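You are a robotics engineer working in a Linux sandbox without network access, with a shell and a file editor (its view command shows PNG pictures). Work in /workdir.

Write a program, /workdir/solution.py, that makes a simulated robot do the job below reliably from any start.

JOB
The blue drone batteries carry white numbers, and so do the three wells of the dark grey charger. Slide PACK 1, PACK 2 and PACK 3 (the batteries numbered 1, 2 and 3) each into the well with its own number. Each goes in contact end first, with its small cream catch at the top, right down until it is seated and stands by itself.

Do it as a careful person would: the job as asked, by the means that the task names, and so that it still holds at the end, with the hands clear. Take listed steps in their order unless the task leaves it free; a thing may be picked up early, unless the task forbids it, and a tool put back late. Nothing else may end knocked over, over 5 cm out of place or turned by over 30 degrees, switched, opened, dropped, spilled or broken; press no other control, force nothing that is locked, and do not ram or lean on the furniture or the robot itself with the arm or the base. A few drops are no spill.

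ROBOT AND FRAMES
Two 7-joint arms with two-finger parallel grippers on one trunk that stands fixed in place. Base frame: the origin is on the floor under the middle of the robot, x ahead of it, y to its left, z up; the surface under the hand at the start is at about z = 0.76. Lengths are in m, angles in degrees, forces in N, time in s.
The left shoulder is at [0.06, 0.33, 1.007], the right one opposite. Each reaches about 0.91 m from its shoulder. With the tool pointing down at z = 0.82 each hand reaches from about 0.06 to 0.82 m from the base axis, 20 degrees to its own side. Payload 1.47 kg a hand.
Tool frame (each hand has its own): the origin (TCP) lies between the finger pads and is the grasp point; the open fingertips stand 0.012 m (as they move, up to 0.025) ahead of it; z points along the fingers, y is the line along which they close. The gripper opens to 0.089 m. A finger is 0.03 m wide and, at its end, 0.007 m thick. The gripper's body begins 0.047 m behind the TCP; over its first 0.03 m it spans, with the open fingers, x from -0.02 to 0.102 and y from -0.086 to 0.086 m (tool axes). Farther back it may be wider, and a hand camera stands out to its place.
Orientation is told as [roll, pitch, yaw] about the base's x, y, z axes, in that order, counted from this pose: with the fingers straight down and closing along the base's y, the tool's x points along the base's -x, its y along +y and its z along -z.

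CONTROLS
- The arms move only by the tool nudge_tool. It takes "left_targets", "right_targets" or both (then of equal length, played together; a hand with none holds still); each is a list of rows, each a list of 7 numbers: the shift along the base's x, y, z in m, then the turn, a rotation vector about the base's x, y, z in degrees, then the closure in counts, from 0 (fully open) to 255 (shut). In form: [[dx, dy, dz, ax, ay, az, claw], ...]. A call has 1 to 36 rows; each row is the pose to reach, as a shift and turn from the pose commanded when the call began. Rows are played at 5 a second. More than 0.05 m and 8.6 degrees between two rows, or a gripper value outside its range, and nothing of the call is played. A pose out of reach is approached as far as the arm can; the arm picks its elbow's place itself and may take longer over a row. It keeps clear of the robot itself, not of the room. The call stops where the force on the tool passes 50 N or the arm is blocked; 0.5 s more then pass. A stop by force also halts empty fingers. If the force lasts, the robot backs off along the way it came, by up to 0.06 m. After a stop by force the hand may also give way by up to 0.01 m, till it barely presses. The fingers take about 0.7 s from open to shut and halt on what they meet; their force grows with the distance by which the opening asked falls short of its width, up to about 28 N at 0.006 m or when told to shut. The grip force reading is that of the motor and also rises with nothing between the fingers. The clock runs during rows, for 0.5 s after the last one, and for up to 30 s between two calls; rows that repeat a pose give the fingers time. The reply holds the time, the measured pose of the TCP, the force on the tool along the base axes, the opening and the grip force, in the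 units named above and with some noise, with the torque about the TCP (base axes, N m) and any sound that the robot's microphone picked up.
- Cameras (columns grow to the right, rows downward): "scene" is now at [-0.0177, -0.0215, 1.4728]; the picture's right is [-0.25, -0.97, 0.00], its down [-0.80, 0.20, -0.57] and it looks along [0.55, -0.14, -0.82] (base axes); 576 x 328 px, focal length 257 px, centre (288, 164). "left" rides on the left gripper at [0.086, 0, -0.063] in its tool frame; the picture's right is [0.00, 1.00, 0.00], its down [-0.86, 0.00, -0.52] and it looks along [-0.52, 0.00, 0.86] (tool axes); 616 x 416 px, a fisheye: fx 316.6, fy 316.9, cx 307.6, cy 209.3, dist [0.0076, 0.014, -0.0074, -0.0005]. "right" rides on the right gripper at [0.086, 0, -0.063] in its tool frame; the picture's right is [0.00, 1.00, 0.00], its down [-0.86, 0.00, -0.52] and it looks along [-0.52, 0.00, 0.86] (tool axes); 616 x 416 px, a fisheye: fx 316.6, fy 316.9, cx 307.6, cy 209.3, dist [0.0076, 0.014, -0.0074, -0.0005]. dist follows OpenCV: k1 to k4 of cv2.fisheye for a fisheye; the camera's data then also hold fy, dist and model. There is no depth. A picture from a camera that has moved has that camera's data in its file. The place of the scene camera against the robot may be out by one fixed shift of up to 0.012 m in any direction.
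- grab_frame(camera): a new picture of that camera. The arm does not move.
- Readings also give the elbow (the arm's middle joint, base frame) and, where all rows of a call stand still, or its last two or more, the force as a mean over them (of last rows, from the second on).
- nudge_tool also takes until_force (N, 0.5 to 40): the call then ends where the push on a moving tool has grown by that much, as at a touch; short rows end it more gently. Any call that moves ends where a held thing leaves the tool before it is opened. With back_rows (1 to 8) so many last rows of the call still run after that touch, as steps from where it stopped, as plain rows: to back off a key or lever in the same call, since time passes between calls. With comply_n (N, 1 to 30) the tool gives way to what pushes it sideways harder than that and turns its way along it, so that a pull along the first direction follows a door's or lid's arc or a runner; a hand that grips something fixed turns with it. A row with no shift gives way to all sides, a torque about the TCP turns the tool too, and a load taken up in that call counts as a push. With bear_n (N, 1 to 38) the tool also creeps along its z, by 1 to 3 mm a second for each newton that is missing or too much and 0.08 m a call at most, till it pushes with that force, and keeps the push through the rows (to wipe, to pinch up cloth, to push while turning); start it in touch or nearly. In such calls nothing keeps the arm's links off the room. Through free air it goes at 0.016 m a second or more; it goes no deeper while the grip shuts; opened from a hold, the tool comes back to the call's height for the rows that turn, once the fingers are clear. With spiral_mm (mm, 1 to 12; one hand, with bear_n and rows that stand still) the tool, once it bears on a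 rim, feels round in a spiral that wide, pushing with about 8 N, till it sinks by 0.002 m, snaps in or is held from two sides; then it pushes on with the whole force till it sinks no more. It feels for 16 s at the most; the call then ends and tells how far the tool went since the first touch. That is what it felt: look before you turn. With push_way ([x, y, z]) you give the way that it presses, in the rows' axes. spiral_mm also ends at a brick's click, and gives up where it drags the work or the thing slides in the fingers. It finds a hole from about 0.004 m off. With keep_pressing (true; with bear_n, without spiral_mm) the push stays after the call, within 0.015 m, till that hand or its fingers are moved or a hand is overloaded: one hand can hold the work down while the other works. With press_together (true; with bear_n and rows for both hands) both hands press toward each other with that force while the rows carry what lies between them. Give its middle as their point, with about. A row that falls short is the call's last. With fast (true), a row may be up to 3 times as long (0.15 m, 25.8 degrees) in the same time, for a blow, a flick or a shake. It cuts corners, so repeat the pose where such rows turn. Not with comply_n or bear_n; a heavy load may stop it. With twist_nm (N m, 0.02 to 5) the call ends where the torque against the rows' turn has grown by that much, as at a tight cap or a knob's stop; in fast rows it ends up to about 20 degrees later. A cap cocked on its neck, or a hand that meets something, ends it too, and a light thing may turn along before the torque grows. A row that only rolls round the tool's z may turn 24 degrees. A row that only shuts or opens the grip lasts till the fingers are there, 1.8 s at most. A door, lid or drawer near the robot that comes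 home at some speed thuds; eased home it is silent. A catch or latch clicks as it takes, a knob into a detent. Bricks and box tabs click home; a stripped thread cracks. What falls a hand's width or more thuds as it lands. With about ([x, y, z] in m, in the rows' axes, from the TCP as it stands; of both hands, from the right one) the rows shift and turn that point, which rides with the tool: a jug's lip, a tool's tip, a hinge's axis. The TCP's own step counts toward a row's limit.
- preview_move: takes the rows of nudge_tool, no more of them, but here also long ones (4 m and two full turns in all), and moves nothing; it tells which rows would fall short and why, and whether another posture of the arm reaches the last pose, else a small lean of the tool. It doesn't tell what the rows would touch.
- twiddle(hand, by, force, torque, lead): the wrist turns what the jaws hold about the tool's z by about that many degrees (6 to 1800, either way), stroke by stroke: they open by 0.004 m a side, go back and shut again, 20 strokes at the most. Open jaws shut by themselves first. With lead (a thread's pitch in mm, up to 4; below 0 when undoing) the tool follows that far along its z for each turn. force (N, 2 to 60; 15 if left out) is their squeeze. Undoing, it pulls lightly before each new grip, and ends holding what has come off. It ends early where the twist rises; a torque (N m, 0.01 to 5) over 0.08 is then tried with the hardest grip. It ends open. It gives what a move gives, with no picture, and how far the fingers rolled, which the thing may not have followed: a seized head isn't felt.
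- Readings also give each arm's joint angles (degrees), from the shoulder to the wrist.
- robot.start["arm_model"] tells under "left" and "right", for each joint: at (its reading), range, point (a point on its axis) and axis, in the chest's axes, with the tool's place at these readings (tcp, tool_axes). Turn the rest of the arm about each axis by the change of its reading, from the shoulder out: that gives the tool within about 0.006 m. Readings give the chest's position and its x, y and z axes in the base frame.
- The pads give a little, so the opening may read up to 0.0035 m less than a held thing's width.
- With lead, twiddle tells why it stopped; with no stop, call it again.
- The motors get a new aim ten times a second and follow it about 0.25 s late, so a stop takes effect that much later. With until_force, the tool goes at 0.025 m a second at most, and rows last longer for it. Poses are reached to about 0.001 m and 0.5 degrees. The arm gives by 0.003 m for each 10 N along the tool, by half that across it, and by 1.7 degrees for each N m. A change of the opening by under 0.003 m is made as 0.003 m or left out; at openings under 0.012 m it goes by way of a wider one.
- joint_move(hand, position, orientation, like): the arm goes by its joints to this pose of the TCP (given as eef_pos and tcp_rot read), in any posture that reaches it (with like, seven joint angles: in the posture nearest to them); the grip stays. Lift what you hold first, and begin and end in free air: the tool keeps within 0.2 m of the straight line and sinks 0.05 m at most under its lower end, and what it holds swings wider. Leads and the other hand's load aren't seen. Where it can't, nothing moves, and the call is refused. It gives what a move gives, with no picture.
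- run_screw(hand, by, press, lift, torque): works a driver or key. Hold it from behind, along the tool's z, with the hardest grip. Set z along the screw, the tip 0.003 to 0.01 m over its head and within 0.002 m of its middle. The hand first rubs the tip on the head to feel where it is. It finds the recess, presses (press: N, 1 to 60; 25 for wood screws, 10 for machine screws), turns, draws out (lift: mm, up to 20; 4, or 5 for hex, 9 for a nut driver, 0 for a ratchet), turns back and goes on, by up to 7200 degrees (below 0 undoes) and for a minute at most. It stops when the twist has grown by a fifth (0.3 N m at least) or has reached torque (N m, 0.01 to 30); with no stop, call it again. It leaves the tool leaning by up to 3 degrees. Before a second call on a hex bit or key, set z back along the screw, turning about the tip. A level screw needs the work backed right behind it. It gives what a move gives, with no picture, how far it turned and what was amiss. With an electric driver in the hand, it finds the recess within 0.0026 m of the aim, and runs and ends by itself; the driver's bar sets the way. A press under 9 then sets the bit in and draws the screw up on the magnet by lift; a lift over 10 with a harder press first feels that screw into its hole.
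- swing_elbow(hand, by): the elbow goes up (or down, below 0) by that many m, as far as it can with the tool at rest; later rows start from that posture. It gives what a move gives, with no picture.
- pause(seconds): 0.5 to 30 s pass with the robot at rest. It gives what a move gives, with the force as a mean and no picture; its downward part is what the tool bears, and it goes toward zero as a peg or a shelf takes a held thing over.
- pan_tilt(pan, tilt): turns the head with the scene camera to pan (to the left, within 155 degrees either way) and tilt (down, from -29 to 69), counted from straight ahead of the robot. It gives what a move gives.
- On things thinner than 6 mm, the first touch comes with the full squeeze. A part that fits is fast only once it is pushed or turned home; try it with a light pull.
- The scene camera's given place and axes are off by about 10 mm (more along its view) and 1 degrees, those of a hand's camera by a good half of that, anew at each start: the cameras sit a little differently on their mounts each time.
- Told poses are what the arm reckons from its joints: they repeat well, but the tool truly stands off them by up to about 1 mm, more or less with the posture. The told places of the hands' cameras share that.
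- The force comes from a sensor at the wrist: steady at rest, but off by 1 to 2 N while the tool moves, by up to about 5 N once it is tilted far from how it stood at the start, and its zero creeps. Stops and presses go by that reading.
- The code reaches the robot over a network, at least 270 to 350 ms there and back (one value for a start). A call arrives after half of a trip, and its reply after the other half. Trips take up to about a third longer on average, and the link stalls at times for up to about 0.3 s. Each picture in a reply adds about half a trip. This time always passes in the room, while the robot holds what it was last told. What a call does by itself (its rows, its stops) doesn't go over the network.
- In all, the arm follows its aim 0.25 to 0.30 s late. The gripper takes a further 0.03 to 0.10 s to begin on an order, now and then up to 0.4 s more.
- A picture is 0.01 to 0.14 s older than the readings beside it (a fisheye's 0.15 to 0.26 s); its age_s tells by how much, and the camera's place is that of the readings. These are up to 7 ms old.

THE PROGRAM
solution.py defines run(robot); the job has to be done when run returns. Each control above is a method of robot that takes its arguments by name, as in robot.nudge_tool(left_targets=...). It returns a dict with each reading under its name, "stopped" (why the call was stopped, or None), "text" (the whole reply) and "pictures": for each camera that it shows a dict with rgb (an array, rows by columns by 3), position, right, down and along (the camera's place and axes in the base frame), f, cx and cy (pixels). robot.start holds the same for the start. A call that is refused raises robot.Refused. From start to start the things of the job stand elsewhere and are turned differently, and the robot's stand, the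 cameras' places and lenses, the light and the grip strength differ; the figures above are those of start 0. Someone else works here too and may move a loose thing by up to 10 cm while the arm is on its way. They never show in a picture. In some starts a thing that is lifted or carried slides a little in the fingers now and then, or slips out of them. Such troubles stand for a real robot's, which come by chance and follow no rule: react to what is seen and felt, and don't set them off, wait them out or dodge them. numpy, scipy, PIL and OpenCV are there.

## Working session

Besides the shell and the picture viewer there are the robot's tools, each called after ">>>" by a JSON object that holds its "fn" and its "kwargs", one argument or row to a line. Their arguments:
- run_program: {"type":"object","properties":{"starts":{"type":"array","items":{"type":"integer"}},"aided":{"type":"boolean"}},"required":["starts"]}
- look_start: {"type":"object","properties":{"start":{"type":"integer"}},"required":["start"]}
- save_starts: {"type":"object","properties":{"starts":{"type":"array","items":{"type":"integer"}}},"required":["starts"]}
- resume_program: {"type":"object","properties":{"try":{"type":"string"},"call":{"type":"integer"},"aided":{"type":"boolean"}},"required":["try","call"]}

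Start 0 reads:
time: 0.0
left_eef_pos: [0.4869, 0.1146, 1.0271]
left_tcp_rot: [0.0, -0.1, 0.1]
left_wrist_force: [0.0, 0.0, 0.0]
left_torque: [0.0, 0.0, 0.0]
left_width: 0.0888
left_finger_force: 0.1
left_joint angles: [19.6, -0.1, 7.2, 107.1, 0.0, 72.9, -153.2]
left_elbow: [0.1059, 0.307, 1.3]
right_eef_pos: [0.3781, -0.2675, 1.0903]
right_tcp_rot: [0.0, -0.1, 0.0]
right_wrist_force: [0.0, 0.0, 0.0]
right_torque: [0.0, 0.0, 0.0]
right_width: 0.0888
right_finger_force: 0.1
right_joint angles: [73.7, -44.9, -40.0, 122.6, -27.1, 94.1, -139.1]
right_elbow: [0.0431, -0.511, 1.2431]
chest position: [0.0, 0.0, 1.0071]
chest axes: [[1.0, 0.0004, 0.0], [-0.0004, 1.0, 0.0], [0.0, 0.0, 1.0]]
head pan, tilt: [-14.3, 55.4]
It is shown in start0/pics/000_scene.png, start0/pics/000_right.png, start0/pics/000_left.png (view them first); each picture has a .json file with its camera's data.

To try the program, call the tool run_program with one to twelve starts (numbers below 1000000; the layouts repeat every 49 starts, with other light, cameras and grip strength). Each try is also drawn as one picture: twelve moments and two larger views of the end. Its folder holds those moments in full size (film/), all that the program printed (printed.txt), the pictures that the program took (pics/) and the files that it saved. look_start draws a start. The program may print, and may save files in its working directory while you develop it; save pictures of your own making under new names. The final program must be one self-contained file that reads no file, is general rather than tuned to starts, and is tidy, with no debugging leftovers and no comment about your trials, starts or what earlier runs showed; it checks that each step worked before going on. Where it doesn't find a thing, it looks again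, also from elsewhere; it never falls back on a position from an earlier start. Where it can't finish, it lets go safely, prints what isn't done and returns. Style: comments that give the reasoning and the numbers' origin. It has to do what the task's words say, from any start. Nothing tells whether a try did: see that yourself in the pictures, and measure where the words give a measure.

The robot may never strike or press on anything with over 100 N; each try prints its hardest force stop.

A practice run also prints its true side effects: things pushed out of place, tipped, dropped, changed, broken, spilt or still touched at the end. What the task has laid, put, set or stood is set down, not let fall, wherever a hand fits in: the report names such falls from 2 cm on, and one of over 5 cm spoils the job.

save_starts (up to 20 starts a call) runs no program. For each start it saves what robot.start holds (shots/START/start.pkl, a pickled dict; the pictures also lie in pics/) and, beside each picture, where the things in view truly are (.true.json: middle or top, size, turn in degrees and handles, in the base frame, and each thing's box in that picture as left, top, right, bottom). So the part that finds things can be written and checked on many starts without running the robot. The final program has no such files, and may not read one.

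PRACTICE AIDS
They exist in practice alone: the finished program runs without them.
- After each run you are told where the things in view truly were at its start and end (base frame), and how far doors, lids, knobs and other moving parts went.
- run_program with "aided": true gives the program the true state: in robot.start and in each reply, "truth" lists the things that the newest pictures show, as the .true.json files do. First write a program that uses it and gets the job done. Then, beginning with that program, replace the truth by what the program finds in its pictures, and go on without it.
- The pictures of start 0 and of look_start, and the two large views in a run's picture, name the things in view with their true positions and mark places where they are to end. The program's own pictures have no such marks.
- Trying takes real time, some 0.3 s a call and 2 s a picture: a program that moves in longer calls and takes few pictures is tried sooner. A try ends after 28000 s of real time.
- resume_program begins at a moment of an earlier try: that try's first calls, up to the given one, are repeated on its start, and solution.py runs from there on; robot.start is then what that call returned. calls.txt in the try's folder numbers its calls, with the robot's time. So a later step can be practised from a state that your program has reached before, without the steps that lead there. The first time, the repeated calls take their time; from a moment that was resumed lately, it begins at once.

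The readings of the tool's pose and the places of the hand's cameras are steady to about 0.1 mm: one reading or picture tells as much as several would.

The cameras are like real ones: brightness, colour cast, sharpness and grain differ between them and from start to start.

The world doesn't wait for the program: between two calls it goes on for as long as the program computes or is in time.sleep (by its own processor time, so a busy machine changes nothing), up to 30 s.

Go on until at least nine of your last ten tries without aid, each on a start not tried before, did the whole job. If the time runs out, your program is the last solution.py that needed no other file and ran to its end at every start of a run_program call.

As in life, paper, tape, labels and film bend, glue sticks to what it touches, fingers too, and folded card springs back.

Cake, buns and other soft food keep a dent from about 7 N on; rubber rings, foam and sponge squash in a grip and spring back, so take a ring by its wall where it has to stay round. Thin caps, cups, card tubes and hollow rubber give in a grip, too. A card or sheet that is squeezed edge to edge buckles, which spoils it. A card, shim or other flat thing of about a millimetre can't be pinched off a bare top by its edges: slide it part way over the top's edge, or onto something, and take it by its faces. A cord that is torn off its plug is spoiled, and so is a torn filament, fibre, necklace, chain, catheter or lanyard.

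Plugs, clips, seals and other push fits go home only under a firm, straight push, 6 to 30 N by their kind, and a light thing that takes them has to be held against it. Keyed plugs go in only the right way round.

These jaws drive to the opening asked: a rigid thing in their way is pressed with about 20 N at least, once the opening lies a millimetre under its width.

```bash
cd /workdir; ls -laR . | head -50; for f in start0/pics/*.json; do echo $f; cat $f; echo; done; nproc; free -g; python3 -c "import cv2, scipy, numpy; print(cv2.__version__, scipy.__version__, numpy.__version__)"
```

```text
.:
total 16
drwxr-xr-x  4 agent agent 4096 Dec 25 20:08 .
drwxr-xr-x 22 root  root  4096 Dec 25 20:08 ..
drwxr-xr-x  2 agent agent 4096 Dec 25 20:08 pics
drwxr-xr-x  3 agent agent 4096 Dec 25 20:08 start0

./pics:
total 8
drwxr-xr-x 2 agent agent 4096 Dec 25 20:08 .
drwxr-xr-x 4 agent agent 4096 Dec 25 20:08 ..

./start0:
total 12
drwxr-xr-x 3 agent agent 4096 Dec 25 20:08 .
drwxr-xr-x 4 agent agent 4096 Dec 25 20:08 ..
drwxr-xr-x 2 agent agent 4096 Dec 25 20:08 pics

./start0/pics:
total 1104
drwxr-xr-x 2 agent agent   4096 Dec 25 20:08 .
drwxr-xr-x 3 agent agent   4096 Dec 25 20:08 ..
-rw-r--r-- 1 agent agent    271 Jan  1  1970 000_left.json
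-rw-r--r-- 1 agent agent 355610 Jan  1  1970 000_left.png
-rw-r--r-- 1 agent agent    274 Jan  1  1970 000_right.json
-rw-r--r-- 1 agent agent 387240 Jan  1  1970 000_right.png
-rw-r--r-- 1 agent agent    199 Jan  1  1970 000_scene.json
-rw-r--r-- 1 agent agent 361886 Jan  1  1970 000_scene.png
start0/pics/000_left.json
{"position": [0.4005, 0.1141, 1.092], "right": [-0.0018, 1.0, -0.0007], "down": [0.8544, 0.0019, 0.5195], "along": [0.5195, 0.0003, -0.8544], "f": 316.6, "cx": 307.6, "cy": 209.3, "fy": 316.9, "dist": [0.0076, 0.014, -0.0074, -0.0005], "model": "fisheye", "age_s": 0.213}
start0/pics/000_right.json
{"position": [0.2926, -0.2677, 1.1533], "right": [-0.0004, 1.0, -0.0008], "down": [0.8541, 0.0007, 0.5202], "along": [0.5202, -0.0004, -0.8541], "f": 316.6, "cx": 307.6, "cy": 209.3, "fy": 316.9, "dist": [0.0076, 0.014, -0.0074, -0.0005], "model": "fisheye", "age_s": 0.222}
start0/pics/000_scene.json
{"position": [-0.0177, -0.0215, 1.4728], "right": [-0.2466, -0.9691, 0.0], "down": [-0.7979, 0.2031, -0.5676], "along": [0.5501, -0.14, -0.8233], "f": 256.6, "cx": 288.0, "cy": 164.0, "age_s": 0.047}
2
               total        used        free      shared  buff/cache   available
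Mem:               3           0           3           0           0           3
Swap:              0           0           0
4.12.0 1.16.1 2.3.5
```

View /workdir/start0/pics/000_scene.png

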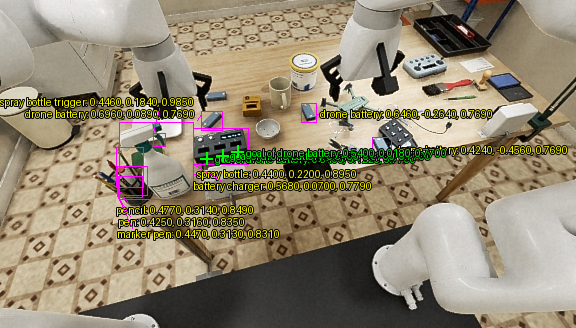

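View /workdir/start0/pics/000_right.png

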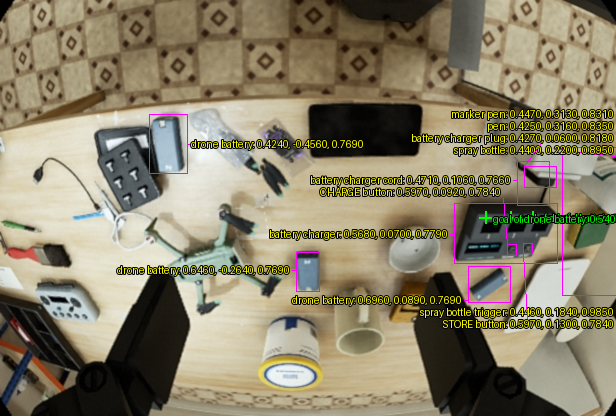

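View /workdir/start0/pics/000_left.png

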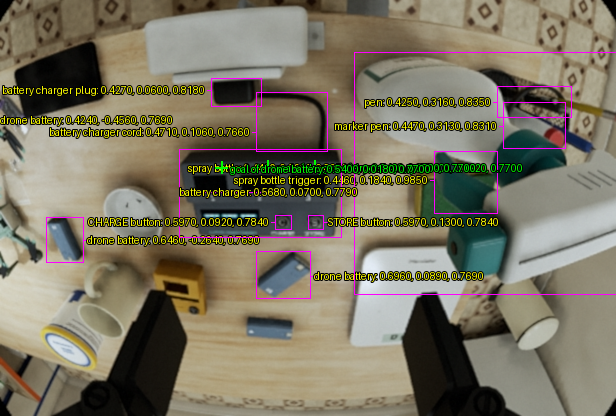

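>>> {"fn": "save_starts", "kwargs": {
  "starts": [0,1,2,3,4,5,6,7,8,9,10,11,12,13,14,15,16,17,18,19]
}}

```text
shots/0: start.pkl, pics/000_scene.true.json, pics/000_right.true.json, pics/000_left.true.json
shots/1: start.pkl, pics/000_scene.true.json, pics/000_right.true.json, pics/000_left.true.json
shots/2: start.pkl, pics/000_scene.true.json, pics/000_right.true.json, pics/000_left.true.json
shots/3: start.pkl, pics/000_scene.true.json, pics/000_right.true.json, pics/000_left.true.json
shots/4: start.pkl, pics/000_scene.true.json, pics/000_right.true.json, pics/000_left.true.json
shots/5: start.pkl, pics/000_scene.true.json, pics/000_right.true.json, pics/000_left.true.json
shots/6: start.pkl, pics/000_scene.true.json, pics/000_right.true.json, pics/000_left.true.json
shots/7: start.pkl, pics/000_scene.true.json, pics/000_right.true.json, pics/000_left.true.json
shots/8: start.pkl, pics/000_scene.true.json, pics/000_right.true.json, pics/000_left.true.json
shots/9: start.pkl, pics/000_scene.true.json, pics/000_right.true.json, pics/000_left.true.json
shots/10: start.pkl, pics/000_scene.true.json, pics/000_right.true.json, pics/000_left.true.json
shots/11: start.pkl, pics/000_scene.true.json, pics/000_right.true.json, pics/000_left.true.json
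shots/12: start.pkl, pics/000_scene.true.json, pics/000_right.true.json, pics/000_left.true.json
shots/13: start.pkl, pics/000_scene.true.json, pics/000_right.true.json, pics/000_left.true.json
shots/14: start.pkl, pics/000_scene.true.json, pics/000_right.true.json, pics/000_left.true.json
shots/15: start.pkl, pics/000_scene.true.json, pics/000_right.true.json, pics/000_left.true.json
shots/16: start.pkl, pics/000_scene.true.json, pics/000_right.true.json, pics/000_left.true.json
shots/17: start.pkl, pics/000_scene.true.json, pics/000_right.true.json, pics/000_left.true.json
shots/18: start.pkl, pics/000_scene.true.json, pics/000_right.true.json, pics/000_left.true.json
shots/19: start.pkl, pics/000_scene.true.json, pics/000_right.true.json, pics/000_left.true.json
```

>>> {"fn": "save_starts", "kwargs": {
  "starts": [20,21,22,23,24,25,26,27,28,29,30,31,32,33,34,35,36,37,38,39]
}}

```text
shots/20: start.pkl, pics/000_scene.true.json, pics/000_right.true.json, pics/000_left.true.json
shots/21: start.pkl, pics/000_scene.true.json, pics/000_right.true.json, pics/000_left.true.json
shots/22: start.pkl, pics/000_scene.true.json, pics/000_right.true.json, pics/000_left.true.json
shots/23: start.pkl, pics/000_scene.true.json, pics/000_right.true.json, pics/000_left.true.json
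shots/24: start.pkl, pics/000_scene.true.json, pics/000_right.true.json, pics/000_left.true.json
shots/25: start.pkl, pics/000_scene.true.json, pics/000_right.true.json, pics/000_left.true.json
shots/26: start.pkl, pics/000_scene.true.json, pics/000_right.true.json, pics/000_left.true.json
shots/27: start.pkl, pics/000_scene.true.json, pics/000_right.true.json, pics/000_left.true.json
shots/28: start.pkl, pics/000_scene.true.json, pics/000_right.true.json, pics/000_left.true.json
shots/29: start.pkl, pics/000_scene.true.json, pics/000_right.true.json, pics/000_left.true.json
shots/30: start.pkl, pics/000_scene.true.json, pics/000_right.true.json, pics/000_left.true.json
shots/31: start.pkl, pics/000_scene.true.json, pics/000_right.true.json, pics/000_left.true.json
shots/32: start.pkl, pics/000_scene.true.json, pics/000_right.true.json, pics/000_left.true.json
shots/33: start.pkl, pics/000_scene.true.json, pics/000_right.true.json, pics/000_left.true.json
shots/34: start.pkl, pics/000_scene.true.json, pics/000_right.true.json, pics/000_left.true.json
shots/35: start.pkl, pics/000_scene.true.json, pics/000_right.true.json, pics/000_left.true.json
shots/36: start.pkl, pics/000_scene.true.json, pics/000_right.true.json, pics/000_left.true.json
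shots/37: start.pkl, pics/000_scene.true.json, pics/000_right.true.json, pics/000_left.true.json
shots/38: start.pkl, pics/000_scene.true.json, pics/000_right.true.json, pics/000_left.true.json
shots/39: start.pkl, pics/000_scene.true.json, pics/000_right.true.json, pics/000_left.true.json
```

```bash
cd /workdir; ls -R shots/0; cat shots/0/pics/000_scene.true.json; echo; cat shots/0/pics/000_left.true.json; python3 -c "
import pickle
d=pickle.load(open('shots/0/start.pkl','rb'))
for k,v in d.items():
    if k!='pictures': print(k, repr(v))
for k,v in d['pictures'].items(): print(k,{a:(b if a!='rgb' else b.shape) for a,b in v.items()})
"
```

```text
shots/0:
pics
start.pkl

shots/0/pics:
000_left.json
000_left.png
000_left.true.json
000_right.json
000_right.png
000_right.true.json
000_scene.json
000_scene.png
000_scene.true.json
{"time_s": 0.0, "things": [{"name": "drone battery", "centre": [0.696, 0.089, 0.769], "size": [0.074, 0.035, 0.019], "yaw": 135.0, "tilt": 0, "foot_top_z": [0.76, 0.779], "box": [201, 111, 222, 130]}, {"name": "right charger well", "top": [0.54, 0.122, 0.77], "size": [0.038, 0.021], "yaw": 90.0}, {"name": "drone battery", "centre": [0.424, -0.456, 0.769], "size": [0.074, 0.035, 0.019], "yaw": 178.0, "tilt": 0, "foot_top_z": [0.76, 0.779], "box": [372, 137, 391, 158]}, {"name": "middle charger well", "top": [0.54, 0.07, 0.77], "size": [0.038, 0.021], "yaw": 90.0}, {"name": "drone battery", "centre": [0.646, -0.264, 0.769], "size": [0.074, 0.035, 0.019], "yaw": 2.0, "tilt": 0, "foot_top_z": [0.76, 0.779], "box": [301, 103, 316, 122]}, {"name": "left charger well", "top": [0.54, 0.018, 0.77], "size": [0.038, 0.021], "yaw": 90.0}, {"name": "spray bottle trigger", "centre": [0.446, 0.184, 0.985], "handles": [[0.447, 0.177, 0.98]], "moves": "turns",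 "axis": [0.98, 0.17, 0.0], "pivot": [0.446, 0.188, 1.008], "now": -0.0, "shut_open": [0.0, 20.0], "box": [153, 133, 165, 146]}, {"name": "spray bottle", "centre": [0.44, 0.22, 0.895], "size": [0.111, 0.058, 0.27], "yaw": 100.0, "tilt": 0, "foot_top_z": [0.76, 1.03], "box": [119, 122, 193, 199]}, {"name": "battery charger plug", "centre": [0.427, 0.06, 0.818], "size": [0.036, 0.04, 0.043], "yaw": 90.0, "tilt": 90, "foot_top_z": [0.798, 0.838]}, {"name": "battery charger cord", "centre": [0.471, 0.106, 0.766], "corners": [[0.432, 0.064, 0.768], [0.443, 0.059, 0.763], [0.53, 0.156, 0.768], [0.53, 0.156, 0.768]], "top_z": 0.788}, {"name": "pencil", "centre": [0.477, 0.314, 0.849], "size": [0.172, 0.008, 0.008], "yaw": 151.0, "tilt": 83, "foot_top_z": [0.763, 0.935], "box": [116, 147, 143, 187]}, {"name": "battery charger", "centre": [0.568, 0.07, 0.779], "size": [0.17, 0.107, 0.038], "yaw": 90.0, "tilt": 0, "foot_top_z": [0.76, 0.798], "box": [193, 128, 248, 164]}, {"name": "STORE button", "centre": [0.597, 0.13, 0.784], "handles": [[0.597, 0.13, 0.785]], "moves": "slides", "axis": [0.0, 0.0, -1.0], "now": -0.0, "shut_open": [0.0, 0.002]}, {"name": "CHARGE button", "centre": [0.597, 0.092, 0.784], "handles": [[0.597, 0.092, 0.785]], "moves": "slides", "axis": [0.0, 0.0, -1.0], "now": -0.0, "shut_open": [0.0, 0.002]}, {"name": "pen", "centre": [0.425, 0.316, 0.835], "size": [0.142, 0.012, 0.01], "yaw": 28.0, "tilt": 91, "foot_top_z": [0.763, 0.906], "box": [118, 176, 142, 197]}, {"name": "marker pen", "centre": [0.447, 0.313, 0.831], "size": [0.135, 0.02, 0.018], "yaw": -163.0, "tilt": 90, "foot_top_z": [0.764, 0.899], "box": [117, 166, 147, 195]}]}
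{"time_s": 0.0, "things": [{"name": "drone battery", "centre": [0.696, 0.089, 0.769], "size": [0.074, 0.035, 0.019], "yaw": 135.0, "tilt": 0, "foot_top_z": [0.76, 0.779], "box": [256, 251, 310, 298]}, {"name": "right charger well", "top": [0.54, 0.122, 0.77], "size": [0.038, 0.021], "yaw": 90.0}, {"name": "drone battery", "centre": [0.424, -0.456, 0.769], "size": [0.074, 0.035, 0.019], "yaw": 178.0, "tilt": 0, "foot_top_z": [0.76, 0.779], "box": [-54, 90, -21, 150]}, {"name": "middle charger well", "top": [0.54, 0.07, 0.77], "size": [0.038, 0.021], "yaw": 90.0}, {"name": "drone battery", "centre": [0.646, -0.264, 0.769], "size": [0.074, 0.035, 0.019], "yaw": 2.0, "tilt": 0, "foot_top_z": [0.76, 0.779], "box": [46, 217, 83, 262]}, {"name": "left charger well", "top": [0.54, 0.018, 0.77], "size": [0.038, 0.021], "yaw": 90.0}, {"name": "spray bottle trigger", "centre": [0.446, 0.184, 0.985], "handles": [[0.447, 0.177, 0.98]], "moves": "turns", "axis": [0.98, 0.17, 0.0], "pivot": [0.446, 0.188, 1.008], "now": -0.0, "shut_open": [0.0, 20.0], "box": [434, 151, 497, 213]}, {"name": "spray bottle", "centre": [0.44, 0.22, 0.895], "size": [0.111, 0.058, 0.27], "yaw": 100.0, "tilt": 0, "foot_top_z": [0.76, 1.03], "box": [354, 52, 639, 294]}, {"name": "battery charger plug", "centre": [0.427, 0.06, 0.818], "size": [0.036, 0.04, 0.043], "yaw": 90.0, "tilt": 90, "foot_top_z": [0.798, 0.838], "box": [211, 78, 261, 106]}, {"name": "battery charger cord", "centre": [0.471, 0.106, 0.766], "corners": [[0.432, 0.064, 0.768], [0.443, 0.059, 0.763], [0.53, 0.156, 0.768], [0.53, 0.156, 0.768]], "top_z": 0.788, "box": [256, 92, 327, 151]}, {"name": "pencil", "centre": [0.477, 0.314, 0.849], "size": [0.172, 0.008, 0.008], "yaw": 151.0, "tilt": 83, "foot_top_z": [0.763, 0.935]}, {"name": "battery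 charger", "centre": [0.568, 0.07, 0.779], "size": [0.17, 0.107, 0.038], "yaw": 90.0, "tilt": 0, "foot_top_z": [0.76, 0.798], "box": [179, 149, 341, 237]}, {"name": "STORE button", "centre": [0.597, 0.13, 0.784], "handles": [[0.597, 0.13, 0.785]], "moves": "slides", "axis": [0.0, 0.0, -1.0], "now": -0.0, "shut_open": [0.0, 0.002], "box": [308, 215, 323, 229]}, {"name": "CHARGE button", "centre": [0.597, 0.092, 0.784], "handles": [[0.597, 0.092, 0.785]], "moves": "slides", "axis": [0.0, 0.0, -1.0], "now": -0.0, "shut_open": [0.0, 0.002], "box": [275, 215, 291, 229]}, {"name": "pen", "centre": [0.425, 0.316, 0.835], "size": [0.142, 0.012, 0.01], "yaw": 28.0, "tilt": 91, "foot_top_z": [0.763, 0.906], "box": [497, 86, 571, 117]}, {"name": "marker pen", "centre": [0.447, 0.313, 0.831], "size": [0.135, 0.02, 0.018], "yaw": -163.0, "tilt": 90, "foot_top_z": [0.764, 0.899], "box": [503, 102, 565, 148]}]}stopped None
text 'time: 0.0\nleft_eef_pos: [0.4869, 0.1146, 1.0271]\nleft_tcp_rot: [0.0, -0.1, 0.1]\nleft_wrist_force: [0.0, 0.0, 0.0]\nleft_torque: [0.0, 0.0, 0.0]\nleft_width: 0.0888\nleft_finger_force: 0.1\nleft_joint angles: [19.6, -0.1, 7.2, 107.1, 0.0, 72.9, -153.2]\nleft_elbow: [0.1059, 0.307, 1.3]\nright_eef_pos: [0.3781, -0.2675, 1.0903]\nright_tcp_rot: [0.0, -0.1, 0.0]\nright_wrist_force: [0.0, 0.0, 0.0]\nright_torque: [0.0, 0.0, 0.0]\nright_width: 0.0888\nright_finger_force: 0.1\nright_joint angles: [73.7, -44.9, -40.0, 122.6, -27.1, 94.1, -139.1]\nright_elbow: [0.0431, -0.511, 1.2431]\nchest position: [0.0, 0.0, 1.0071]\nchest axes: [[1.0, 0.0004, 0.0], [-0.0004, 1.0, 0.0], [0.0, 0.0, 1.0]]\nhead pan, tilt: [-14.3, 55.4]'
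time 0.0
left_eef_pos [0.4869, 0.1146, 1.0271]
left_tcp_rot [0.0, -0.1, 0.1]
left_wrist_force [0.0, 0.0, 0.0]
left_torque [0.0, 0.0, 0.0]
left_width 0.0888
left_finger_force 0.1
left_joint angles [19.6, -0.1, 7.2, 107.1, 0.0, 72.9, -153.2]
left_elbow [0.1059, 0.307, 1.3]
right_eef_pos [0.3781, -0.2675, 1.0903]
right_tcp_rot [0.0, -0.1, 0.0]
right_wrist_force [0.0, 0.0, 0.0]
right_torque [0.0, 0.0, 0.0]
right_width 0.0888
right_finger_force 0.1
right_joint angles [73.7, -44.9, -40.0, 122.6, -27.1, 94.1, -139.1]
right_elbow [0.0431, -0.511, 1.2431]
chest position [0.0, 0.0, 1.0071]
chest axes [[1.0, 0.0004, 0.0], [-0.0004, 1.0, 0.0], [0.0, 0.0, 1.0]]
head pan, tilt [-14.3, 55.4]
arm_model {'left': {'at': [19.58, -0.11, 7.22, 107.14, 0.0, 72.92, -153.17], 'range': [[-175.0, 175.0], [-116.0, 118.0], [-175.0, 175.0], [-3.0, 181.0], [-175.0, 175.0], [-95.0, 178.0], [-175.0, 175.0]], 'point': [[0.06, 0.33, 0.0], [0.06, 0.33, 0.0], [0.0595, 0.3302, 0.293], [0.1063, 0.3065, 0.2931], [0.4189, 0.1487, 0.2669], [0.4189, 0.1487, 0.2669], [0.4868, 0.1144, 0.17]], 'axis': [[0.0, 0.0, -1.0], [0.3351, 0.9422, 0.0], [0.0018, -0.0007, -1.0], [0.4508, 0.8926, 0.0002], [-0.8535, 0.431, 0.2928], [0.4508, 0.8926, 0.0003], [-0.001, 0.0002, 1.0]], 'slides': [False, False, False, False, False, False, False], 'tcp': [0.487, 0.1144, 0.0202], 'tool_axes': [[-1.0, -0.0007, -0.001], [-0.0007, 1.0, -0.0002], [0.001, -0.0002, -1.0]]}, 'right': {'at': [73.7, -44.88, -39.97, 122.64, -27.12, 94.13, -139.12], 'range': [[-175.0, 175.0], [-116.0, 118.0], [-175.0, 175.0], [-3.0, 181.0], [-175.0, 175.0], [-95.0, 178.0], [-175.0, 175.0]], 'point': [[0.06, -0.33, 0.0], [0.06, -0.33, 0.0], [0.002, -0.5284, 0.2076], [0.0423, -0.5105, 0.236], [0.3199, -0.317, 0.3299], [0.3199, -0.317, 0.3299], [0.3776, -0.2674, 0.233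]], 'axis': [[0.0, 0.0, 1.0], [-0.9598, 0.2807, 0.0], [-0.1981, -0.6772, 0.7086], [-0.6078, 0.652, 0.4532], [0.7544, 0.6524, 0.0732], [-0.654, 0.7565, -0.0016], [0.0018, -0.0005, -1.0]], 'slides': [False, False, False, False, False, False, False], 'tcp': [0.3779, -0.2674, 0.0832], 'tool_axes': [[-1.0, 0.0006, -0.0018], [0.0006, 1.0, -0.0005], [0.0018, -0.0005, -1.0]]}}
scene {'position': array([-0.0177, -0.0215,  1.4728]), 'right': array([-0.2466, -0.9691,  0.    ]), 'down': array([-0.7979,  0.2031, -0.5676]), 'along': array([ 0.5501, -0.14  , -0.8233]), 'f': 256.6, 'cx': 288.0, 'cy': 164.0, 'age_s': 0.047, 'rgb': (328, 576, 3)}
right {'position': array([ 0.2926, -0.2677,  1.1533]), 'right': array([-4.e-04,  1.e+00, -8.e-04]), 'down': array([8.541e-01, 7.000e-04, 5.202e-01]), 'along': array([ 5.202e-01, -4.000e-04, -8.541e-01]), 'f': 316.6, 'cx': 307.6, 'cy': 209.3, 'fy': 316.9, 'dist': array([ 0.0076,  0.014 , -0.0074, -0.0005]), 'model': 'fisheye', 'age_s': 0.222, 'rgb': (416, 616, 3)}
left {'position': array([0.4005, 0.1141, 1.092 ]), 'right': array([-1.8e-03,  1.0e+00, -7.0e-04]), 'down': array([0.8544, 0.0019, 0.5195]), 'along': array([ 5.195e-01,  3.000e-04, -8.544e-01]), 'f': 316.6, 'cx': 307.6, 'cy': 209.3, 'fy': 316.9, 'dist': array([ 0.0076,  0.014 , -0.0074, -0.0005]), 'model': 'fisheye', 'age_s': 0.213, 'rgb': (416, 616, 3)}
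```

```bash
cd /workdir; mkdir -p dev v; cat > dev/mont.py <<'E'
import sys, cv2, numpy as np
def mont(files, cols, out, scale=1.0, labels=None):
    ims=[cv2.imread(f) if isinstance(f,str) else f for f in files]
    ims=[cv2.resize(i,None,fx=scale,fy=scale,interpolation=cv2.INTER_CUBIC if scale>1 else cv2.INTER_AREA) for i in ims]
    h=max(i.shape[0] for i in ims); w=max(i.shape[1] for i in ims)
    rows=(len(ims)+cols-1)//cols
    M=np.zeros((rows*h,cols*w,3),np.uint8)
    for k,i in enumerate(ims):
        M[(k//cols)*h:(k//cols)*h+i.shape[0],(k%cols)*w:(k%cols)*w+i.shape[1]]=i
        if labels: cv2.putText(M,str(labels[k]),((k%cols)*w+3,(k//cols)*h+14),0,0.45,(0,255,255),1)
    cv2.imwrite(out,M)
if __name__=='__main__':
    import os
    mont(sys.argv[4:],int(sys.argv[2]),sys.argv[1],float(sys.argv[3]),[f[-28:] for f in sys.argv[4:]])
E
python3 dev/mont.py v/a.png 1 2.5 shots/0/pics/000_left.png
python3 dev/mont.py v/b.png 3 1 shots/{1,2,3,4,5,6,7,8,9,10,11,12}/pics/000_scene.png
python3 - <<'E'
import json,pickle
for s in range(40):
    T={}
    for c in ['scene','left','right']:
        for t in json.load(open(f'shots/{s}/pics/000_{c}.true.json'))['things']:
            T[(t['name'],tuple(t.get('centre',t.get('top'))))]=t
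    d=pickle.load(open(f'shots/{s}/start.pkl','rb'))
    print(s,'L',d['left_eef_pos'],'R',d['right_eef_pos'],d['head pan, tilt'])
    for (n,c),t in T.items():
        if n in('drone battery','battery charger'): print('    ',n,c,t['size'],t['yaw'],t['tilt'],t['foot_top_z'])
    print('     ',sorted(set(n for n,c in T if 'charger' not in n and 'button' not in n and n!='drone battery')))
E
```

```text
0 L [0.4869, 0.1146, 1.0271] R [0.3781, -0.2675, 1.0903] [-14.3, 55.4]
     drone battery (0.696, 0.089, 0.769) [0.074, 0.035, 0.019] 135.0 0 [0.76, 0.779]
     drone battery (0.424, -0.456, 0.769) [0.074, 0.035, 0.019] 178.0 0 [0.76, 0.779]
     drone battery (0.646, -0.264, 0.769) [0.074, 0.035, 0.019] 2.0 0 [0.76, 0.779]
     battery charger (0.568, 0.07, 0.779) [0.17, 0.107, 0.038] 90.0 0 [0.76, 0.798]
      ['marker pen', 'pen', 'pencil', 'spray bottle', 'spray bottle trigger']
1 L [0.4362, 0.1551, 1.0444] R [0.4118, -0.2113, 1.0736] [-3.9, 53.3]
     drone battery (0.436, -0.084, 0.769) [0.074, 0.035, 0.019] -83.0 0 [0.76, 0.779]
     drone battery (0.926, 0.256, 0.769) [0.074, 0.035, 0.019] -2.0 0 [0.76, 0.779]
     drone battery (0.848, 0.258, 0.769) [0.074, 0.035, 0.019] -6.0 0 [0.76, 0.779]
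     drone battery (0.53, -0.26, 0.769) [0.074, 0.035, 0.019] -96.0 0 [0.76, 0.779]
      ['battery catch', 'front left drone arm', 'front left drone motor', 'lid', 'plain right-hand front propeller', 'propeller tub', 'rear left drone motor']
2 L [0.416, 0.5128, 1.0537] R [0.3951, -0.3208, 1.0611] [-20.5, 40.4]
     drone battery (0.836, -0.084, 0.769) [0.074, 0.035, 0.019] -59.0 0 [0.76, 0.779]
     drone battery (0.424, -0.456, 0.769) [0.074, 0.035, 0.019] 178.0 0 [0.76, 0.779]
     drone battery (0.624, -0.658, 0.769) [0.074, 0.035, 0.019] -53.0 0 [0.76, 0.779]
      ['pen', 'pencil', 'plain right-hand purple-tipped propeller', 'plain right-hand rear propeller', 'printed propeller packet', 'rear right drone motor']
3 L [0.4916, 0.2092, 0.9846] R [0.549, -0.298, 1.0066] [-13.7, 56.4]
     drone battery (0.361, -0.239, 0.769) [0.074, 0.035, 0.019] 91.0 0 [0.76, 0.779]
     drone battery (0.926, 0.256, 0.769) [0.074, 0.035, 0.019] -2.0 0 [0.76, 0.779]
     drone battery (0.703, 0.371, 0.769) [0.074, 0.035, 0.019] -119.0 0 [0.76, 0.779]
     drone battery (0.53, -0.26, 0.769) [0.074, 0.035, 0.019] -96.0 0 [0.76, 0.779]
      ['battery catch', 'front left drone arm', 'front left drone motor', 'lid', 'plain right-hand front propeller', 'propeller tub', 'rear left drone motor']
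4 L [0.4621, 0.0226, 0.9808] R [0.3933, -0.4157, 1.0471] [-13.4, 53.1]
     drone battery (0.831, -0.071, 0.769) [0.074, 0.035, 0.019] 92.0 0 [0.76, 0.779]
     drone battery (0.374, -0.556, 0.769) [0.074, 0.035, 0.019] 178.0 0 [0.76, 0.779]
     drone battery (0.659, -0.443, 0.769) [0.074, 0.035, 0.019] 74.0 0 [0.76, 0.779]
     battery charger (0.518, -0.03, 0.779) [0.17, 0.107, 0.038] 90.0 0 [0.76, 0.798]
      ['marker pen', 'pen', 'pencil', 'spray bottle', 'spray bottle trigger']
5 L [0.4286, 0.4875, 1.0545] R [0.4318, -0.4735, 1.0036] [-18.6, 56.0]
     drone battery (0.728, 0.018, 0.769) [0.074, 0.035, 0.019] -23.0 0 [0.76, 0.779]
     drone battery (0.424, -0.556, 0.769) [0.074, 0.035, 0.019] 178.0 0 [0.76, 0.779]
     drone battery (0.502, -0.558, 0.769) [0.074, 0.035, 0.019] 174.0 0 [0.76, 0.779]
      ['battery catch', 'dotted left-hand green-tipped propeller', 'plain right-hand green-tipped propeller', 'plain right-hand rear propeller', 'rear right drone arm', 'rear right drone motor', 'white plastic sleeve']
6 L [0.4033, 0.5363, 1.0486] R [0.4373, -0.2535, 1.0697] [-15.1, 51.4]
     drone battery (0.718, 0.095, 0.769) [0.074, 0.035, 0.019] 180.0 0 [0.76, 0.779]
     drone battery (0.424, -0.456, 0.769) [0.074, 0.035, 0.019] 178.0 0 [0.76, 0.779]
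     drone battery (0.666, -0.577, 0.769) [0.074, 0.035, 0.019] -43.0 0 [0.76, 0.779]
      ['pen', 'pencil', 'plain right-hand purple-tipped propeller', 'plain right-hand rear propeller', 'printed propeller packet']
7 L [0.4628, -0.0127, 1.0616] R [0.4286, -0.4051, 1.0516] [-33.0, 56.0]
     drone battery (0.901, -0.24, 0.769) [0.074, 0.035, 0.019] -147.0 0 [0.76, 0.779]
     drone battery (0.474, -0.556, 0.769) [0.074, 0.035, 0.019] 178.0 0 [0.76, 0.779]
     drone battery (0.766, -0.579, 0.769) [0.074, 0.035, 0.019] 151.0 0 [0.76, 0.779]
      ['dotted left-hand purple-tipped propeller', 'plain right-hand green-tipped propeller', 'plain right-hand purple-tipped propeller', 'plain right-hand rear propeller', 'printed propeller packet', 'spray bottle', 'spray bottle trigger']
8 L [0.5848, 0.1037, 1.0296] R [0.4576, -0.4489, 1.0393] [-28.4, 48.0]
     drone battery (0.685, 0.004, 0.769) [0.074, 0.035, 0.019] -108.0 0 [0.76, 0.779]
     drone battery (0.424, -0.506, 0.769) [0.074, 0.035, 0.019] 178.0 0 [0.76, 0.779]
     drone battery (0.733, -0.552, 0.769) [0.074, 0.035, 0.019] -171.0 0 [0.76, 0.779]
     battery charger (0.568, 0.02, 0.779) [0.17, 0.107, 0.038] 90.0 0 [0.76, 0.798]
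      ['pencil', 'plain right-hand rear propeller', 'rear right drone arm', 'rear right drone motor', 'spray bottle', 'spray bottle trigger']
9 L [0.4628, -0.0021, 1.0319] R [0.3624, -0.4434, 1.0898] [-29.9, 45.2]
     drone battery (0.828, -0.26, 0.769) [0.074, 0.035, 0.019] -127.0 0 [0.76, 0.779]
     drone battery (0.424, -0.556, 0.769) [0.074, 0.035, 0.019] 178.0 0 [0.76, 0.779]
     drone battery (0.502, -0.558, 0.769) [0.074, 0.035, 0.019] 174.0 0 [0.76, 0.779]
     battery charger (0.569, -0.03, 0.779) [0.17, 0.107, 0.038] 90.0 0 [0.76, 0.798]
      ['marker pen', 'pen', 'pencil', 'spray bottle', 'spray bottle trigger']
10 L [0.4477, 0.6707, 1.0297] R [0.4186, -0.1976, 1.0101] [5.3, 48.7]
     drone battery (0.886, 0.325, 0.769) [0.074, 0.035, 0.019] -169.0 0 [0.76, 0.779]
     drone battery (0.87, -0.412, 0.769) [0.074, 0.035, 0.019] -137.0 0 [0.76, 0.779]
     drone battery (0.782, -0.164, 0.769) [0.074, 0.035, 0.019] 45.0 0 [0.76, 0.779]
     battery charger (0.6, 0.063, 0.779) [0.17, 0.107, 0.038] 135.0 0 [0.76, 0.798]
      ['black phone', 'marker pen', 'pen', 'pencil', 'spray bottle', 'spray bottle trigger']
11 L [0.3548, 0.6011, 1.0622] R [0.4112, -0.2134, 1.0266] [1.8, 50.3]
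     drone battery (0.745, 0.409, 0.769) [0.074, 0.035, 0.019] 113.0 0 [0.76, 0.779]
     drone battery (0.87, -0.412, 0.769) [0.074, 0.035, 0.019] -137.0 0 [0.76, 0.779]
     drone battery (0.835, -0.151, 0.769) [0.074, 0.035, 0.019] 124.0 0 [0.76, 0.779]
     battery charger (0.6, 0.063, 0.779) [0.17, 0.107, 0.038] 135.0 0 [0.76, 0.798]
      ['black phone', 'marker pen', 'pen', 'pencil', 'spray bottle', 'spray bottle trigger']
12 L [0.4458, 0.4369, 1.0485] R [0.3953, -0.5088, 1.09] [-18.3, 39.0]
     drone battery (0.825, -0.039, 0.769) [0.074, 0.035, 0.019] 72.0 0 [0.76, 0.779]
     drone battery (0.324, -0.606, 0.769) [0.074, 0.035, 0.019] 178.0 0 [0.76, 0.779]
     drone battery (0.402, -0.608, 0.769) [0.074, 0.035, 0.019] 174.0 0 [0.76, 0.779]
      ['battery catch', 'dotted left-hand rear propeller', 'drone battery flap', 'front right drone motor', 'pen', 'plain right-hand rear propeller', 'rear right drone arm', 'screw sachet']
13 L [0.3959, 0.5477, 1.0642] R [0.5495, -0.33, 0.9661] [-12.9, 44.0]
     drone battery (0.878, 0.208, 0.769) [0.074, 0.035, 0.019] 147.0 0 [0.76, 0.779]
     drone battery (0.374, -0.456, 0.769) [0.074, 0.035, 0.019] 178.0 0 [0.76, 0.779]
     drone battery (0.63, -0.554, 0.769) [0.074, 0.035, 0.019] 103.0 0 [0.76, 0.779]
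      ['dotted left-hand rear propeller', 'drone battery flap', 'plain right-hand rear propeller', 'rear left drone arm', 'rear left drone motor', 'rear right drone arm', 'rear right drone motor']
14 L [0.4899, -0.0181, 1.0133] R [0.4917, -0.3874, 1.0109] [-37.1, 46.8]
     drone battery (0.695, 0.031, 0.769) [0.074, 0.035, 0.019] -62.0 0 [0.76, 0.779]
     drone battery (0.424, -0.556, 0.769) [0.074, 0.035, 0.019] 178.0 0 [0.76, 0.779]
     drone battery (0.502, -0.558, 0.769) [0.074, 0.035, 0.019] 174.0 0 [0.76, 0.779]
     battery charger (0.568, -0.03, 0.779) [0.17, 0.107, 0.038] 90.0 0 [0.76, 0.798]
      ['dotted left-hand green-tipped propeller', 'plain right-hand rear propeller', 'rear right drone arm', 'rear right drone motor', 'spray bottle', 'spray bottle trigger']
15 L [0.5266, 0.0868, 1.031] R [0.3851, -0.2568, 1.0805] [-11.5, 52.8]
     drone battery (0.775, 0.108, 0.769) [0.074, 0.035, 0.019] 1.0 0 [0.76, 0.779]
     drone battery (0.424, -0.506, 0.769) [0.074, 0.035, 0.019] 178.0 0 [0.76, 0.779]
     drone battery (0.659, -0.329, 0.769) [0.074, 0.035, 0.019] -46.0 0 [0.76, 0.779]
     battery charger (0.568, 0.02, 0.779) [0.17, 0.107, 0.038] 90.0 0 [0.76, 0.798]
      ['marker pen', 'pen', 'pencil', 'spray bottle', 'spray bottle trigger']
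16 L [0.4968, 0.6048, 1.0135] R [0.4407, -0.2683, 1.014] [-26.3, 40.7]
     drone battery (0.699, 0.085, 0.769) [0.074, 0.035, 0.019] -124.0 0 [0.76, 0.779]
     drone battery (0.424, -0.456, 0.769) [0.074, 0.035, 0.019] 178.0 0 [0.76, 0.779]
     drone battery (0.502, -0.458, 0.769) [0.074, 0.035, 0.019] 174.0 0 [0.76, 0.779]
      ['black phone', 'dotted left-hand green-tipped propeller', 'dotted left-hand purple-tipped propeller', 'plain right-hand purple-tipped propeller', 'plain right-hand rear propeller', 'printed propeller packet', 'rear right drone motor']
17 L [0.4265, 0.1804, 1.0546] R [0.4774, -0.3052, 0.9872] [14.7, 46.9]
     drone battery (0.449, -0.172, 0.769) [0.074, 0.035, 0.019] 157.0 0 [0.76, 0.779]
     drone battery (0.926, 0.256, 0.769) [0.074, 0.035, 0.019] -2.0 0 [0.76, 0.779]
     drone battery (0.681, 0.355, 0.769) [0.074, 0.035, 0.019] -89.0 0 [0.76, 0.779]
     drone battery (0.53, -0.26, 0.769) [0.074, 0.035, 0.019] -96.0 0 [0.76, 0.779]
      ['battery catch', 'battery tester', 'kitchen scale', 'lid', 'plain right-hand front propeller', 'propeller tub']
18 L [0.3884, 0.0526, 1.0899] R [0.3752, -0.2711, 1.09] [-17.0, 40.0]
     drone battery (0.873, -0.19, 0.769) [0.074, 0.035, 0.019] 22.0 0 [0.76, 0.779]
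     drone battery (0.424, -0.506, 0.769) [0.074, 0.035, 0.019] 178.0 0 [0.76, 0.779]
     drone battery (0.636, -0.319, 0.769) [0.074, 0.035, 0.019] 79.0 0 [0.76, 0.779]
      ['black phone', 'pen', 'pencil', 'plain right-hand purple-tipped propeller', 'printed propeller packet', 'spray bottle', 'spray bottle trigger']
19 L [0.3748, 0.1151, 1.0679] R [0.4717, -0.25, 0.9934] [-1.4, 52.7]
     drone battery (0.425, -0.172, 0.769) [0.074, 0.035, 0.019] -135.0 0 [0.76, 0.779]
     drone battery (0.926, 0.256, 0.769) [0.074, 0.035, 0.019] -2.0 0 [0.76, 0.779]
     drone battery (0.667, 0.404, 0.769) [0.074, 0.035, 0.019] 64.0 0 [0.76, 0.779]
     drone battery (0.53, -0.26, 0.769) [0.074, 0.035, 0.019] -96.0 0 [0.76, 0.779]
      ['battery catch', 'battery tester', 'kitchen scale', 'lid', 'mug', 'propeller tub']
20 L [0.5118, -0.0142, 1.0371] R [0.4462, -0.4947, 1.029] [-22.8, 55.3]
     drone battery (0.785, -0.154, 0.769) [0.074, 0.035, 0.019] -139.0 0 [0.76, 0.779]
     drone battery (0.274, -0.556, 0.769) [0.074, 0.035, 0.019] 178.0 0 [0.76, 0.779]
     drone battery (0.352, -0.558, 0.769) [0.074, 0.035, 0.019] 174.0 0 [0.76, 0.779]
      ['dotted left-hand rear propeller', 'front right drone motor', 'green drone', 'plain right-hand front propeller', 'plain right-hand rear propeller', 'spray bottle trigger']
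21 L [0.4469, 0.672, 1.0303] R [0.5389, -0.2317, 0.994] [-16.5, 49.3]
     drone battery (0.833, 0.338, 0.769) [0.074, 0.035, 0.019] -139.0 0 [0.76, 0.779]
     drone battery (0.87, -0.412, 0.769) [0.074, 0.035, 0.019] -137.0 0 [0.76, 0.779]
     drone battery (0.846, -0.168, 0.769) [0.074, 0.035, 0.019] -110.0 0 [0.76, 0.779]
      ['black phone', 'dotted left-hand green-tipped propeller', 'dotted left-hand purple-tipped propeller', 'plain right-hand purple-tipped propeller', 'printed propeller packet', 'screw dish', 'spray bottle trigger']
22 L [0.3362, 0.6202, 1.047] R [0.4496, -0.1109, 1.054] [-3.0, 53.6]
     drone battery (0.907, 0.388, 0.769) [0.074, 0.035, 0.019] 60.0 0 [0.76, 0.779]
     drone battery (0.87, -0.341, 0.769) [0.074, 0.035, 0.019] -137.0 0 [0.76, 0.779]
     drone battery (0.788, -0.126, 0.769) [0.074, 0.035, 0.019] 143.0 0 [0.76, 0.779]
     battery charger (0.6, 0.133, 0.779) [0.17, 0.107, 0.038] 135.0 0 [0.76, 0.798]
      ['black phone', 'marker pen', 'pen', 'pencil', 'spray bottle', 'spray bottle trigger']
23 L [0.4887, 0.6177, 0.9996] R [0.5498, -0.3299, 0.9994] [-11.5, 44.0]
     drone battery (0.872, 0.195, 0.769) [0.074, 0.035, 0.019] 33.0 0 [0.76, 0.779]
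     drone battery (0.374, -0.456, 0.769) [0.074, 0.035, 0.019] 178.0 0 [0.76, 0.779]
     drone battery (0.452, -0.458, 0.769) [0.074, 0.035, 0.019] 174.0 0 [0.76, 0.779]
      ['dotted left-hand rear propeller', 'drone battery flap', 'plain right-hand rear propeller', 'rear left drone arm', 'rear left drone motor', 'rear right drone arm', 'rear right drone motor']
24 L [0.4391, 0.4586, 0.9848] R [0.4146, -0.4889, 1.0166] [-36.2, 50.7]
     drone battery (0.786, 0.04, 0.769) [0.074, 0.035, 0.019] 137.0 0 [0.76, 0.779]
     drone battery (0.274, -0.556, 0.769) [0.074, 0.035, 0.019] 178.0 0 [0.76, 0.779]
     drone battery (0.352, -0.558, 0.769) [0.074, 0.035, 0.019] 174.0 0 [0.76, 0.779]
      ['dotted left-hand rear propeller', 'drone battery flap', 'front right drone motor', 'green drone', 'plain right-hand rear propeller', 'rear right drone arm', 'rear right drone motor']
25 L [0.5597, 0.0879, 0.985] R [0.434, -0.3582, 0.9999] [-24.6, 38.9]
     drone battery (0.79, 0.101, 0.769) [0.074, 0.035, 0.019] -19.0 0 [0.76, 0.779]
     drone battery (0.474, -0.506, 0.769) [0.074, 0.035, 0.019] 178.0 0 [0.76, 0.779]
     drone battery (0.552, -0.507, 0.769) [0.074, 0.035, 0.019] 174.0 0 [0.76, 0.779]
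     battery charger (0.618, 0.02, 0.779) [0.17, 0.107, 0.038] 90.0 0 [0.76, 0.798]
      ['pencil', 'plain right-hand purple-tipped propeller', 'spray bottle', 'spray bottle trigger']
26 L [0.5088, 0.0305, 1.0711] R [0.417, -0.3439, 1.0899] [-21.2, 58.9]
     drone battery (0.697, 0.044, 0.769) [0.074, 0.035, 0.019] -145.0 0 [0.76, 0.779]
     drone battery (0.424, -0.506, 0.769) [0.074, 0.035, 0.019] 178.0 0 [0.76, 0.779]
     drone battery (0.502, -0.508, 0.769) [0.074, 0.035, 0.019] 174.0 0 [0.76, 0.779]
     battery charger (0.568, 0.02, 0.779) [0.17, 0.107, 0.038] 90.0 0 [0.76, 0.798]
      ['pencil', 'plain right-hand rear propeller', 'spray bottle', 'spray bottle trigger']
27 L [0.3898, 0.0408, 1.0898] R [0.4253, -0.4113, 1.0456] [-20.7, 44.2]
     drone battery (0.86, -0.178, 0.769) [0.074, 0.035, 0.019] 107.0 0 [0.76, 0.779]
     drone battery (0.424, -0.556, 0.769) [0.074, 0.035, 0.019] 178.0 0 [0.76, 0.779]
     drone battery (0.718, -0.501, 0.769) [0.074, 0.035, 0.019] -168.0 0 [0.76, 0.779]
      ['dotted left-hand purple-tipped propeller', 'plain right-hand green-tipped propeller', 'plain right-hand purple-tipped propeller', 'plain right-hand rear propeller', 'printed propeller packet', 'rear right drone motor', 'spray bottle', 'spray bottle trigger']
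28 L [0.4432, 0.4459, 1.0651] R [0.3809, -0.3726, 1.09] [-38.1, 58.6]
     drone battery (0.82, -0.084, 0.769) [0.074, 0.035, 0.019] 166.0 0 [0.76, 0.779]
     drone battery (0.274, -0.556, 0.769) [0.074, 0.035, 0.019] 178.0 0 [0.76, 0.779]
     drone battery (0.551, -0.648, 0.769) [0.074, 0.035, 0.019] 100.0 0 [0.76, 0.779]
      ['dotted left-hand rear propeller', 'drone battery flap', 'pen', 'plain right-hand rear propeller', 'rear right drone arm', 'rear right drone motor', 'screw sachet']
29 L [0.4454, 0.4391, 1.0005] R [0.4379, -0.4875, 1.0594] [-23.1, 47.7]
     drone battery (0.791, -0.067, 0.769) [0.074, 0.035, 0.019] 149.0 0 [0.76, 0.779]
     drone battery (0.274, -0.556, 0.769) [0.074, 0.035, 0.019] 178.0 0 [0.76, 0.779]
     drone battery (0.487, -0.682, 0.769) [0.074, 0.035, 0.019] -98.0 0 [0.76, 0.779]
      ['dotted left-hand rear propeller', 'front right drone motor', 'green drone', 'plain right-hand front propeller', 'plain right-hand rear propeller', 'rear right drone motor']
30 L [0.4482, 0.4287, 1.0545] R [0.4026, -0.5315, 1.0651] [-22.2, 59.2]
     drone battery (0.772, -0.166, 0.769) [0.074, 0.035, 0.019] 102.0 0 [0.76, 0.779]
     drone battery (0.274, -0.656, 0.769) [0.074, 0.035, 0.019] 178.0 0 [0.76, 0.779]
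     drone battery (0.352, -0.658, 0.769) [0.074, 0.035, 0.019] 174.0 0 [0.76, 0.779]
      ['dotted left-hand rear propeller', 'drone battery flap', 'green drone', 'plain right-hand rear propeller', 'rear left drone arm', 'rear right drone arm', 'rear right drone motor']
31 L [0.3471, 0.6093, 1.0355] R [0.4362, -0.1538, 1.0153] [11.2, 42.5]
     drone battery (0.824, 0.384, 0.769) [0.074, 0.035, 0.019] -83.0 0 [0.76, 0.779]
     drone battery (0.87, -0.341, 0.769) [0.074, 0.035, 0.019] -137.0 0 [0.76, 0.779]
     drone battery (0.926, -0.287, 0.769) [0.074, 0.035, 0.019] -141.0 0 [0.76, 0.779]
     battery charger (0.6, 0.133, 0.779) [0.17, 0.107, 0.038] 135.0 0 [0.76, 0.798]
      ['black phone', 'kitchen scale', 'pen', 'spray bottle', 'spray bottle trigger']
32 L [0.4488, 0.4295, 1.0449] R [0.3085, -0.4455, 0.9897] [-26.1, 51.8]
     drone battery (0.778, -0.114, 0.769) [0.074, 0.035, 0.019] -49.0 0 [0.76, 0.779]
     drone battery (0.242, -0.794, 0.769) [0.074, 0.035, 0.019] -95.0 0 [0.76, 0.779]
     drone battery (0.374, -0.52, 0.769) [0.074, 0.035, 0.019] 78.0 0 [0.76, 0.779]
      ['dotted left-hand green-tipped propeller', 'plain right-hand green-tipped propeller', 'plain right-hand rear propeller', 'rear right drone arm', 'rear right drone motor', 'white plastic sleeve']
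33 L [0.4402, 0.1433, 1.0239] R [0.4534, -0.2466, 1.0006] [-20.2, 55.6]
     drone battery (0.441, -0.184, 0.769) [0.074, 0.035, 0.019] 58.0 0 [0.76, 0.779]
     drone battery (0.926, 0.256, 0.769) [0.074, 0.035, 0.019] -2.0 0 [0.76, 0.779]
     drone battery (0.848, 0.258, 0.769) [0.074, 0.035, 0.019] -6.0 0 [0.76, 0.779]
     drone battery (0.53, -0.26, 0.769) [0.074, 0.035, 0.019] -96.0 0 [0.76, 0.779]
      ['battery catch', 'battery tester', 'front left drone arm', 'front left drone motor', 'lid', 'plain right-hand front propeller', 'propeller tub']
34 L [0.3452, 0.6111, 1.0901] R [0.464, -0.2198, 1.0759] [10.1, 35.1]
     drone battery (0.84, 0.412, 0.769) [0.074, 0.035, 0.019] -107.0 0 [0.76, 0.779]
     drone battery (0.87, -0.341, 0.769) [0.074, 0.035, 0.019] -137.0 0 [0.76, 0.779]
     drone battery (0.926, -0.287, 0.769) [0.074, 0.035, 0.019] -141.0 0 [0.76, 0.779]
      ['black phone', 'pen', 'plain right-hand purple-tipped propeller', 'printed propeller packet', 'spray bottle', 'spray bottle trigger']
35 L [0.3887, 0.0469, 1.0898] R [0.3941, -0.2432, 1.0902] [-3.9, 54.1]
     drone battery (0.669, 0.054, 0.769) [0.074, 0.035, 0.019] -70.0 0 [0.76, 0.779]
     drone battery (0.424, -0.506, 0.769) [0.074, 0.035, 0.019] 178.0 0 [0.76, 0.779]
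     drone battery (0.725, -0.413, 0.769) [0.074, 0.035, 0.019] -83.0 0 [0.76, 0.779]
      ['black phone', 'marker pen', 'pen', 'pencil', 'plain right-hand purple-tipped propeller', 'printed propeller packet', 'spray bottle', 'spray bottle trigger']
36 L [0.3464, 0.6101, 1.0898] R [0.4315, -0.1666, 1.0717] [-3.5, 50.5]
     drone battery (0.795, 0.395, 0.769) [0.074, 0.035, 0.019] -62.0 0 [0.76, 0.779]
     drone battery (0.87, -0.341, 0.769) [0.074, 0.035, 0.019] -137.0 0 [0.76, 0.779]
     drone battery (0.926, -0.287, 0.769) [0.074, 0.035, 0.019] -141.0 0 [0.76, 0.779]
      ['black phone', 'kitchen scale', 'pen', 'pencil', 'spray bottle', 'spray bottle trigger']
37 L [0.4179, 0.5097, 1.09] R [0.4277, -0.3783, 1.0528] [-27.4, 47.2]
     drone battery (0.667, 0.086, 0.769) [0.074, 0.035, 0.019] -119.0 0 [0.76, 0.779]
     drone battery (0.374, -0.506, 0.769) [0.074, 0.035, 0.019] 178.0 0 [0.76, 0.779]
     drone battery (0.452, -0.508, 0.769) [0.074, 0.035, 0.019] 174.0 0 [0.76, 0.779]
      ['dotted left-hand green-tipped propeller', 'plain right-hand green-tipped propeller', 'plain right-hand rear propeller', 'printed propeller packet', 'rear right drone arm', 'rear right drone motor', 'screw sachet']
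38 L [0.4468, 0.4335, 0.9981] R [0.3574, -0.5327, 1.0903] [-11.3, 49.9]
     drone battery (0.826, -0.054, 0.769) [0.074, 0.035, 0.019] 116.0 0 [0.76, 0.779]
     drone battery (0.274, -0.556, 0.769) [0.074, 0.035, 0.019] 178.0 0 [0.76, 0.779]
     drone battery (0.473, -0.758, 0.769) [0.074, 0.035, 0.019] -51.0 0 [0.76, 0.779]
      ['front right drone arm', 'front right drone motor', 'pen', 'pencil', 'plain right-hand rear propeller', 'rear right drone arm', 'rear right drone motor']
39 L [0.435, 0.2434, 1.0267] R [0.4478, -0.1183, 1.0185] [5.8, 43.6]
     drone battery (0.407, -0.137, 0.769) [0.074, 0.035, 0.019] 119.0 0 [0.76, 0.779]
     drone battery (0.765, 0.295, 0.769) [0.074, 0.035, 0.019] 176.0 0 [0.76, 0.779]
     drone battery (0.612, 0.425, 0.769) [0.074, 0.035, 0.019] -5.0 0 [0.76, 0.779]
     drone battery (0.53, -0.06, 0.769) [0.074, 0.035, 0.019] -96.0 0 [0.76, 0.779]
      ['battery catch', 'battery tester', 'kitchen scale', 'lid', 'mug', 'propeller tub', 'rear left drone motor']
```

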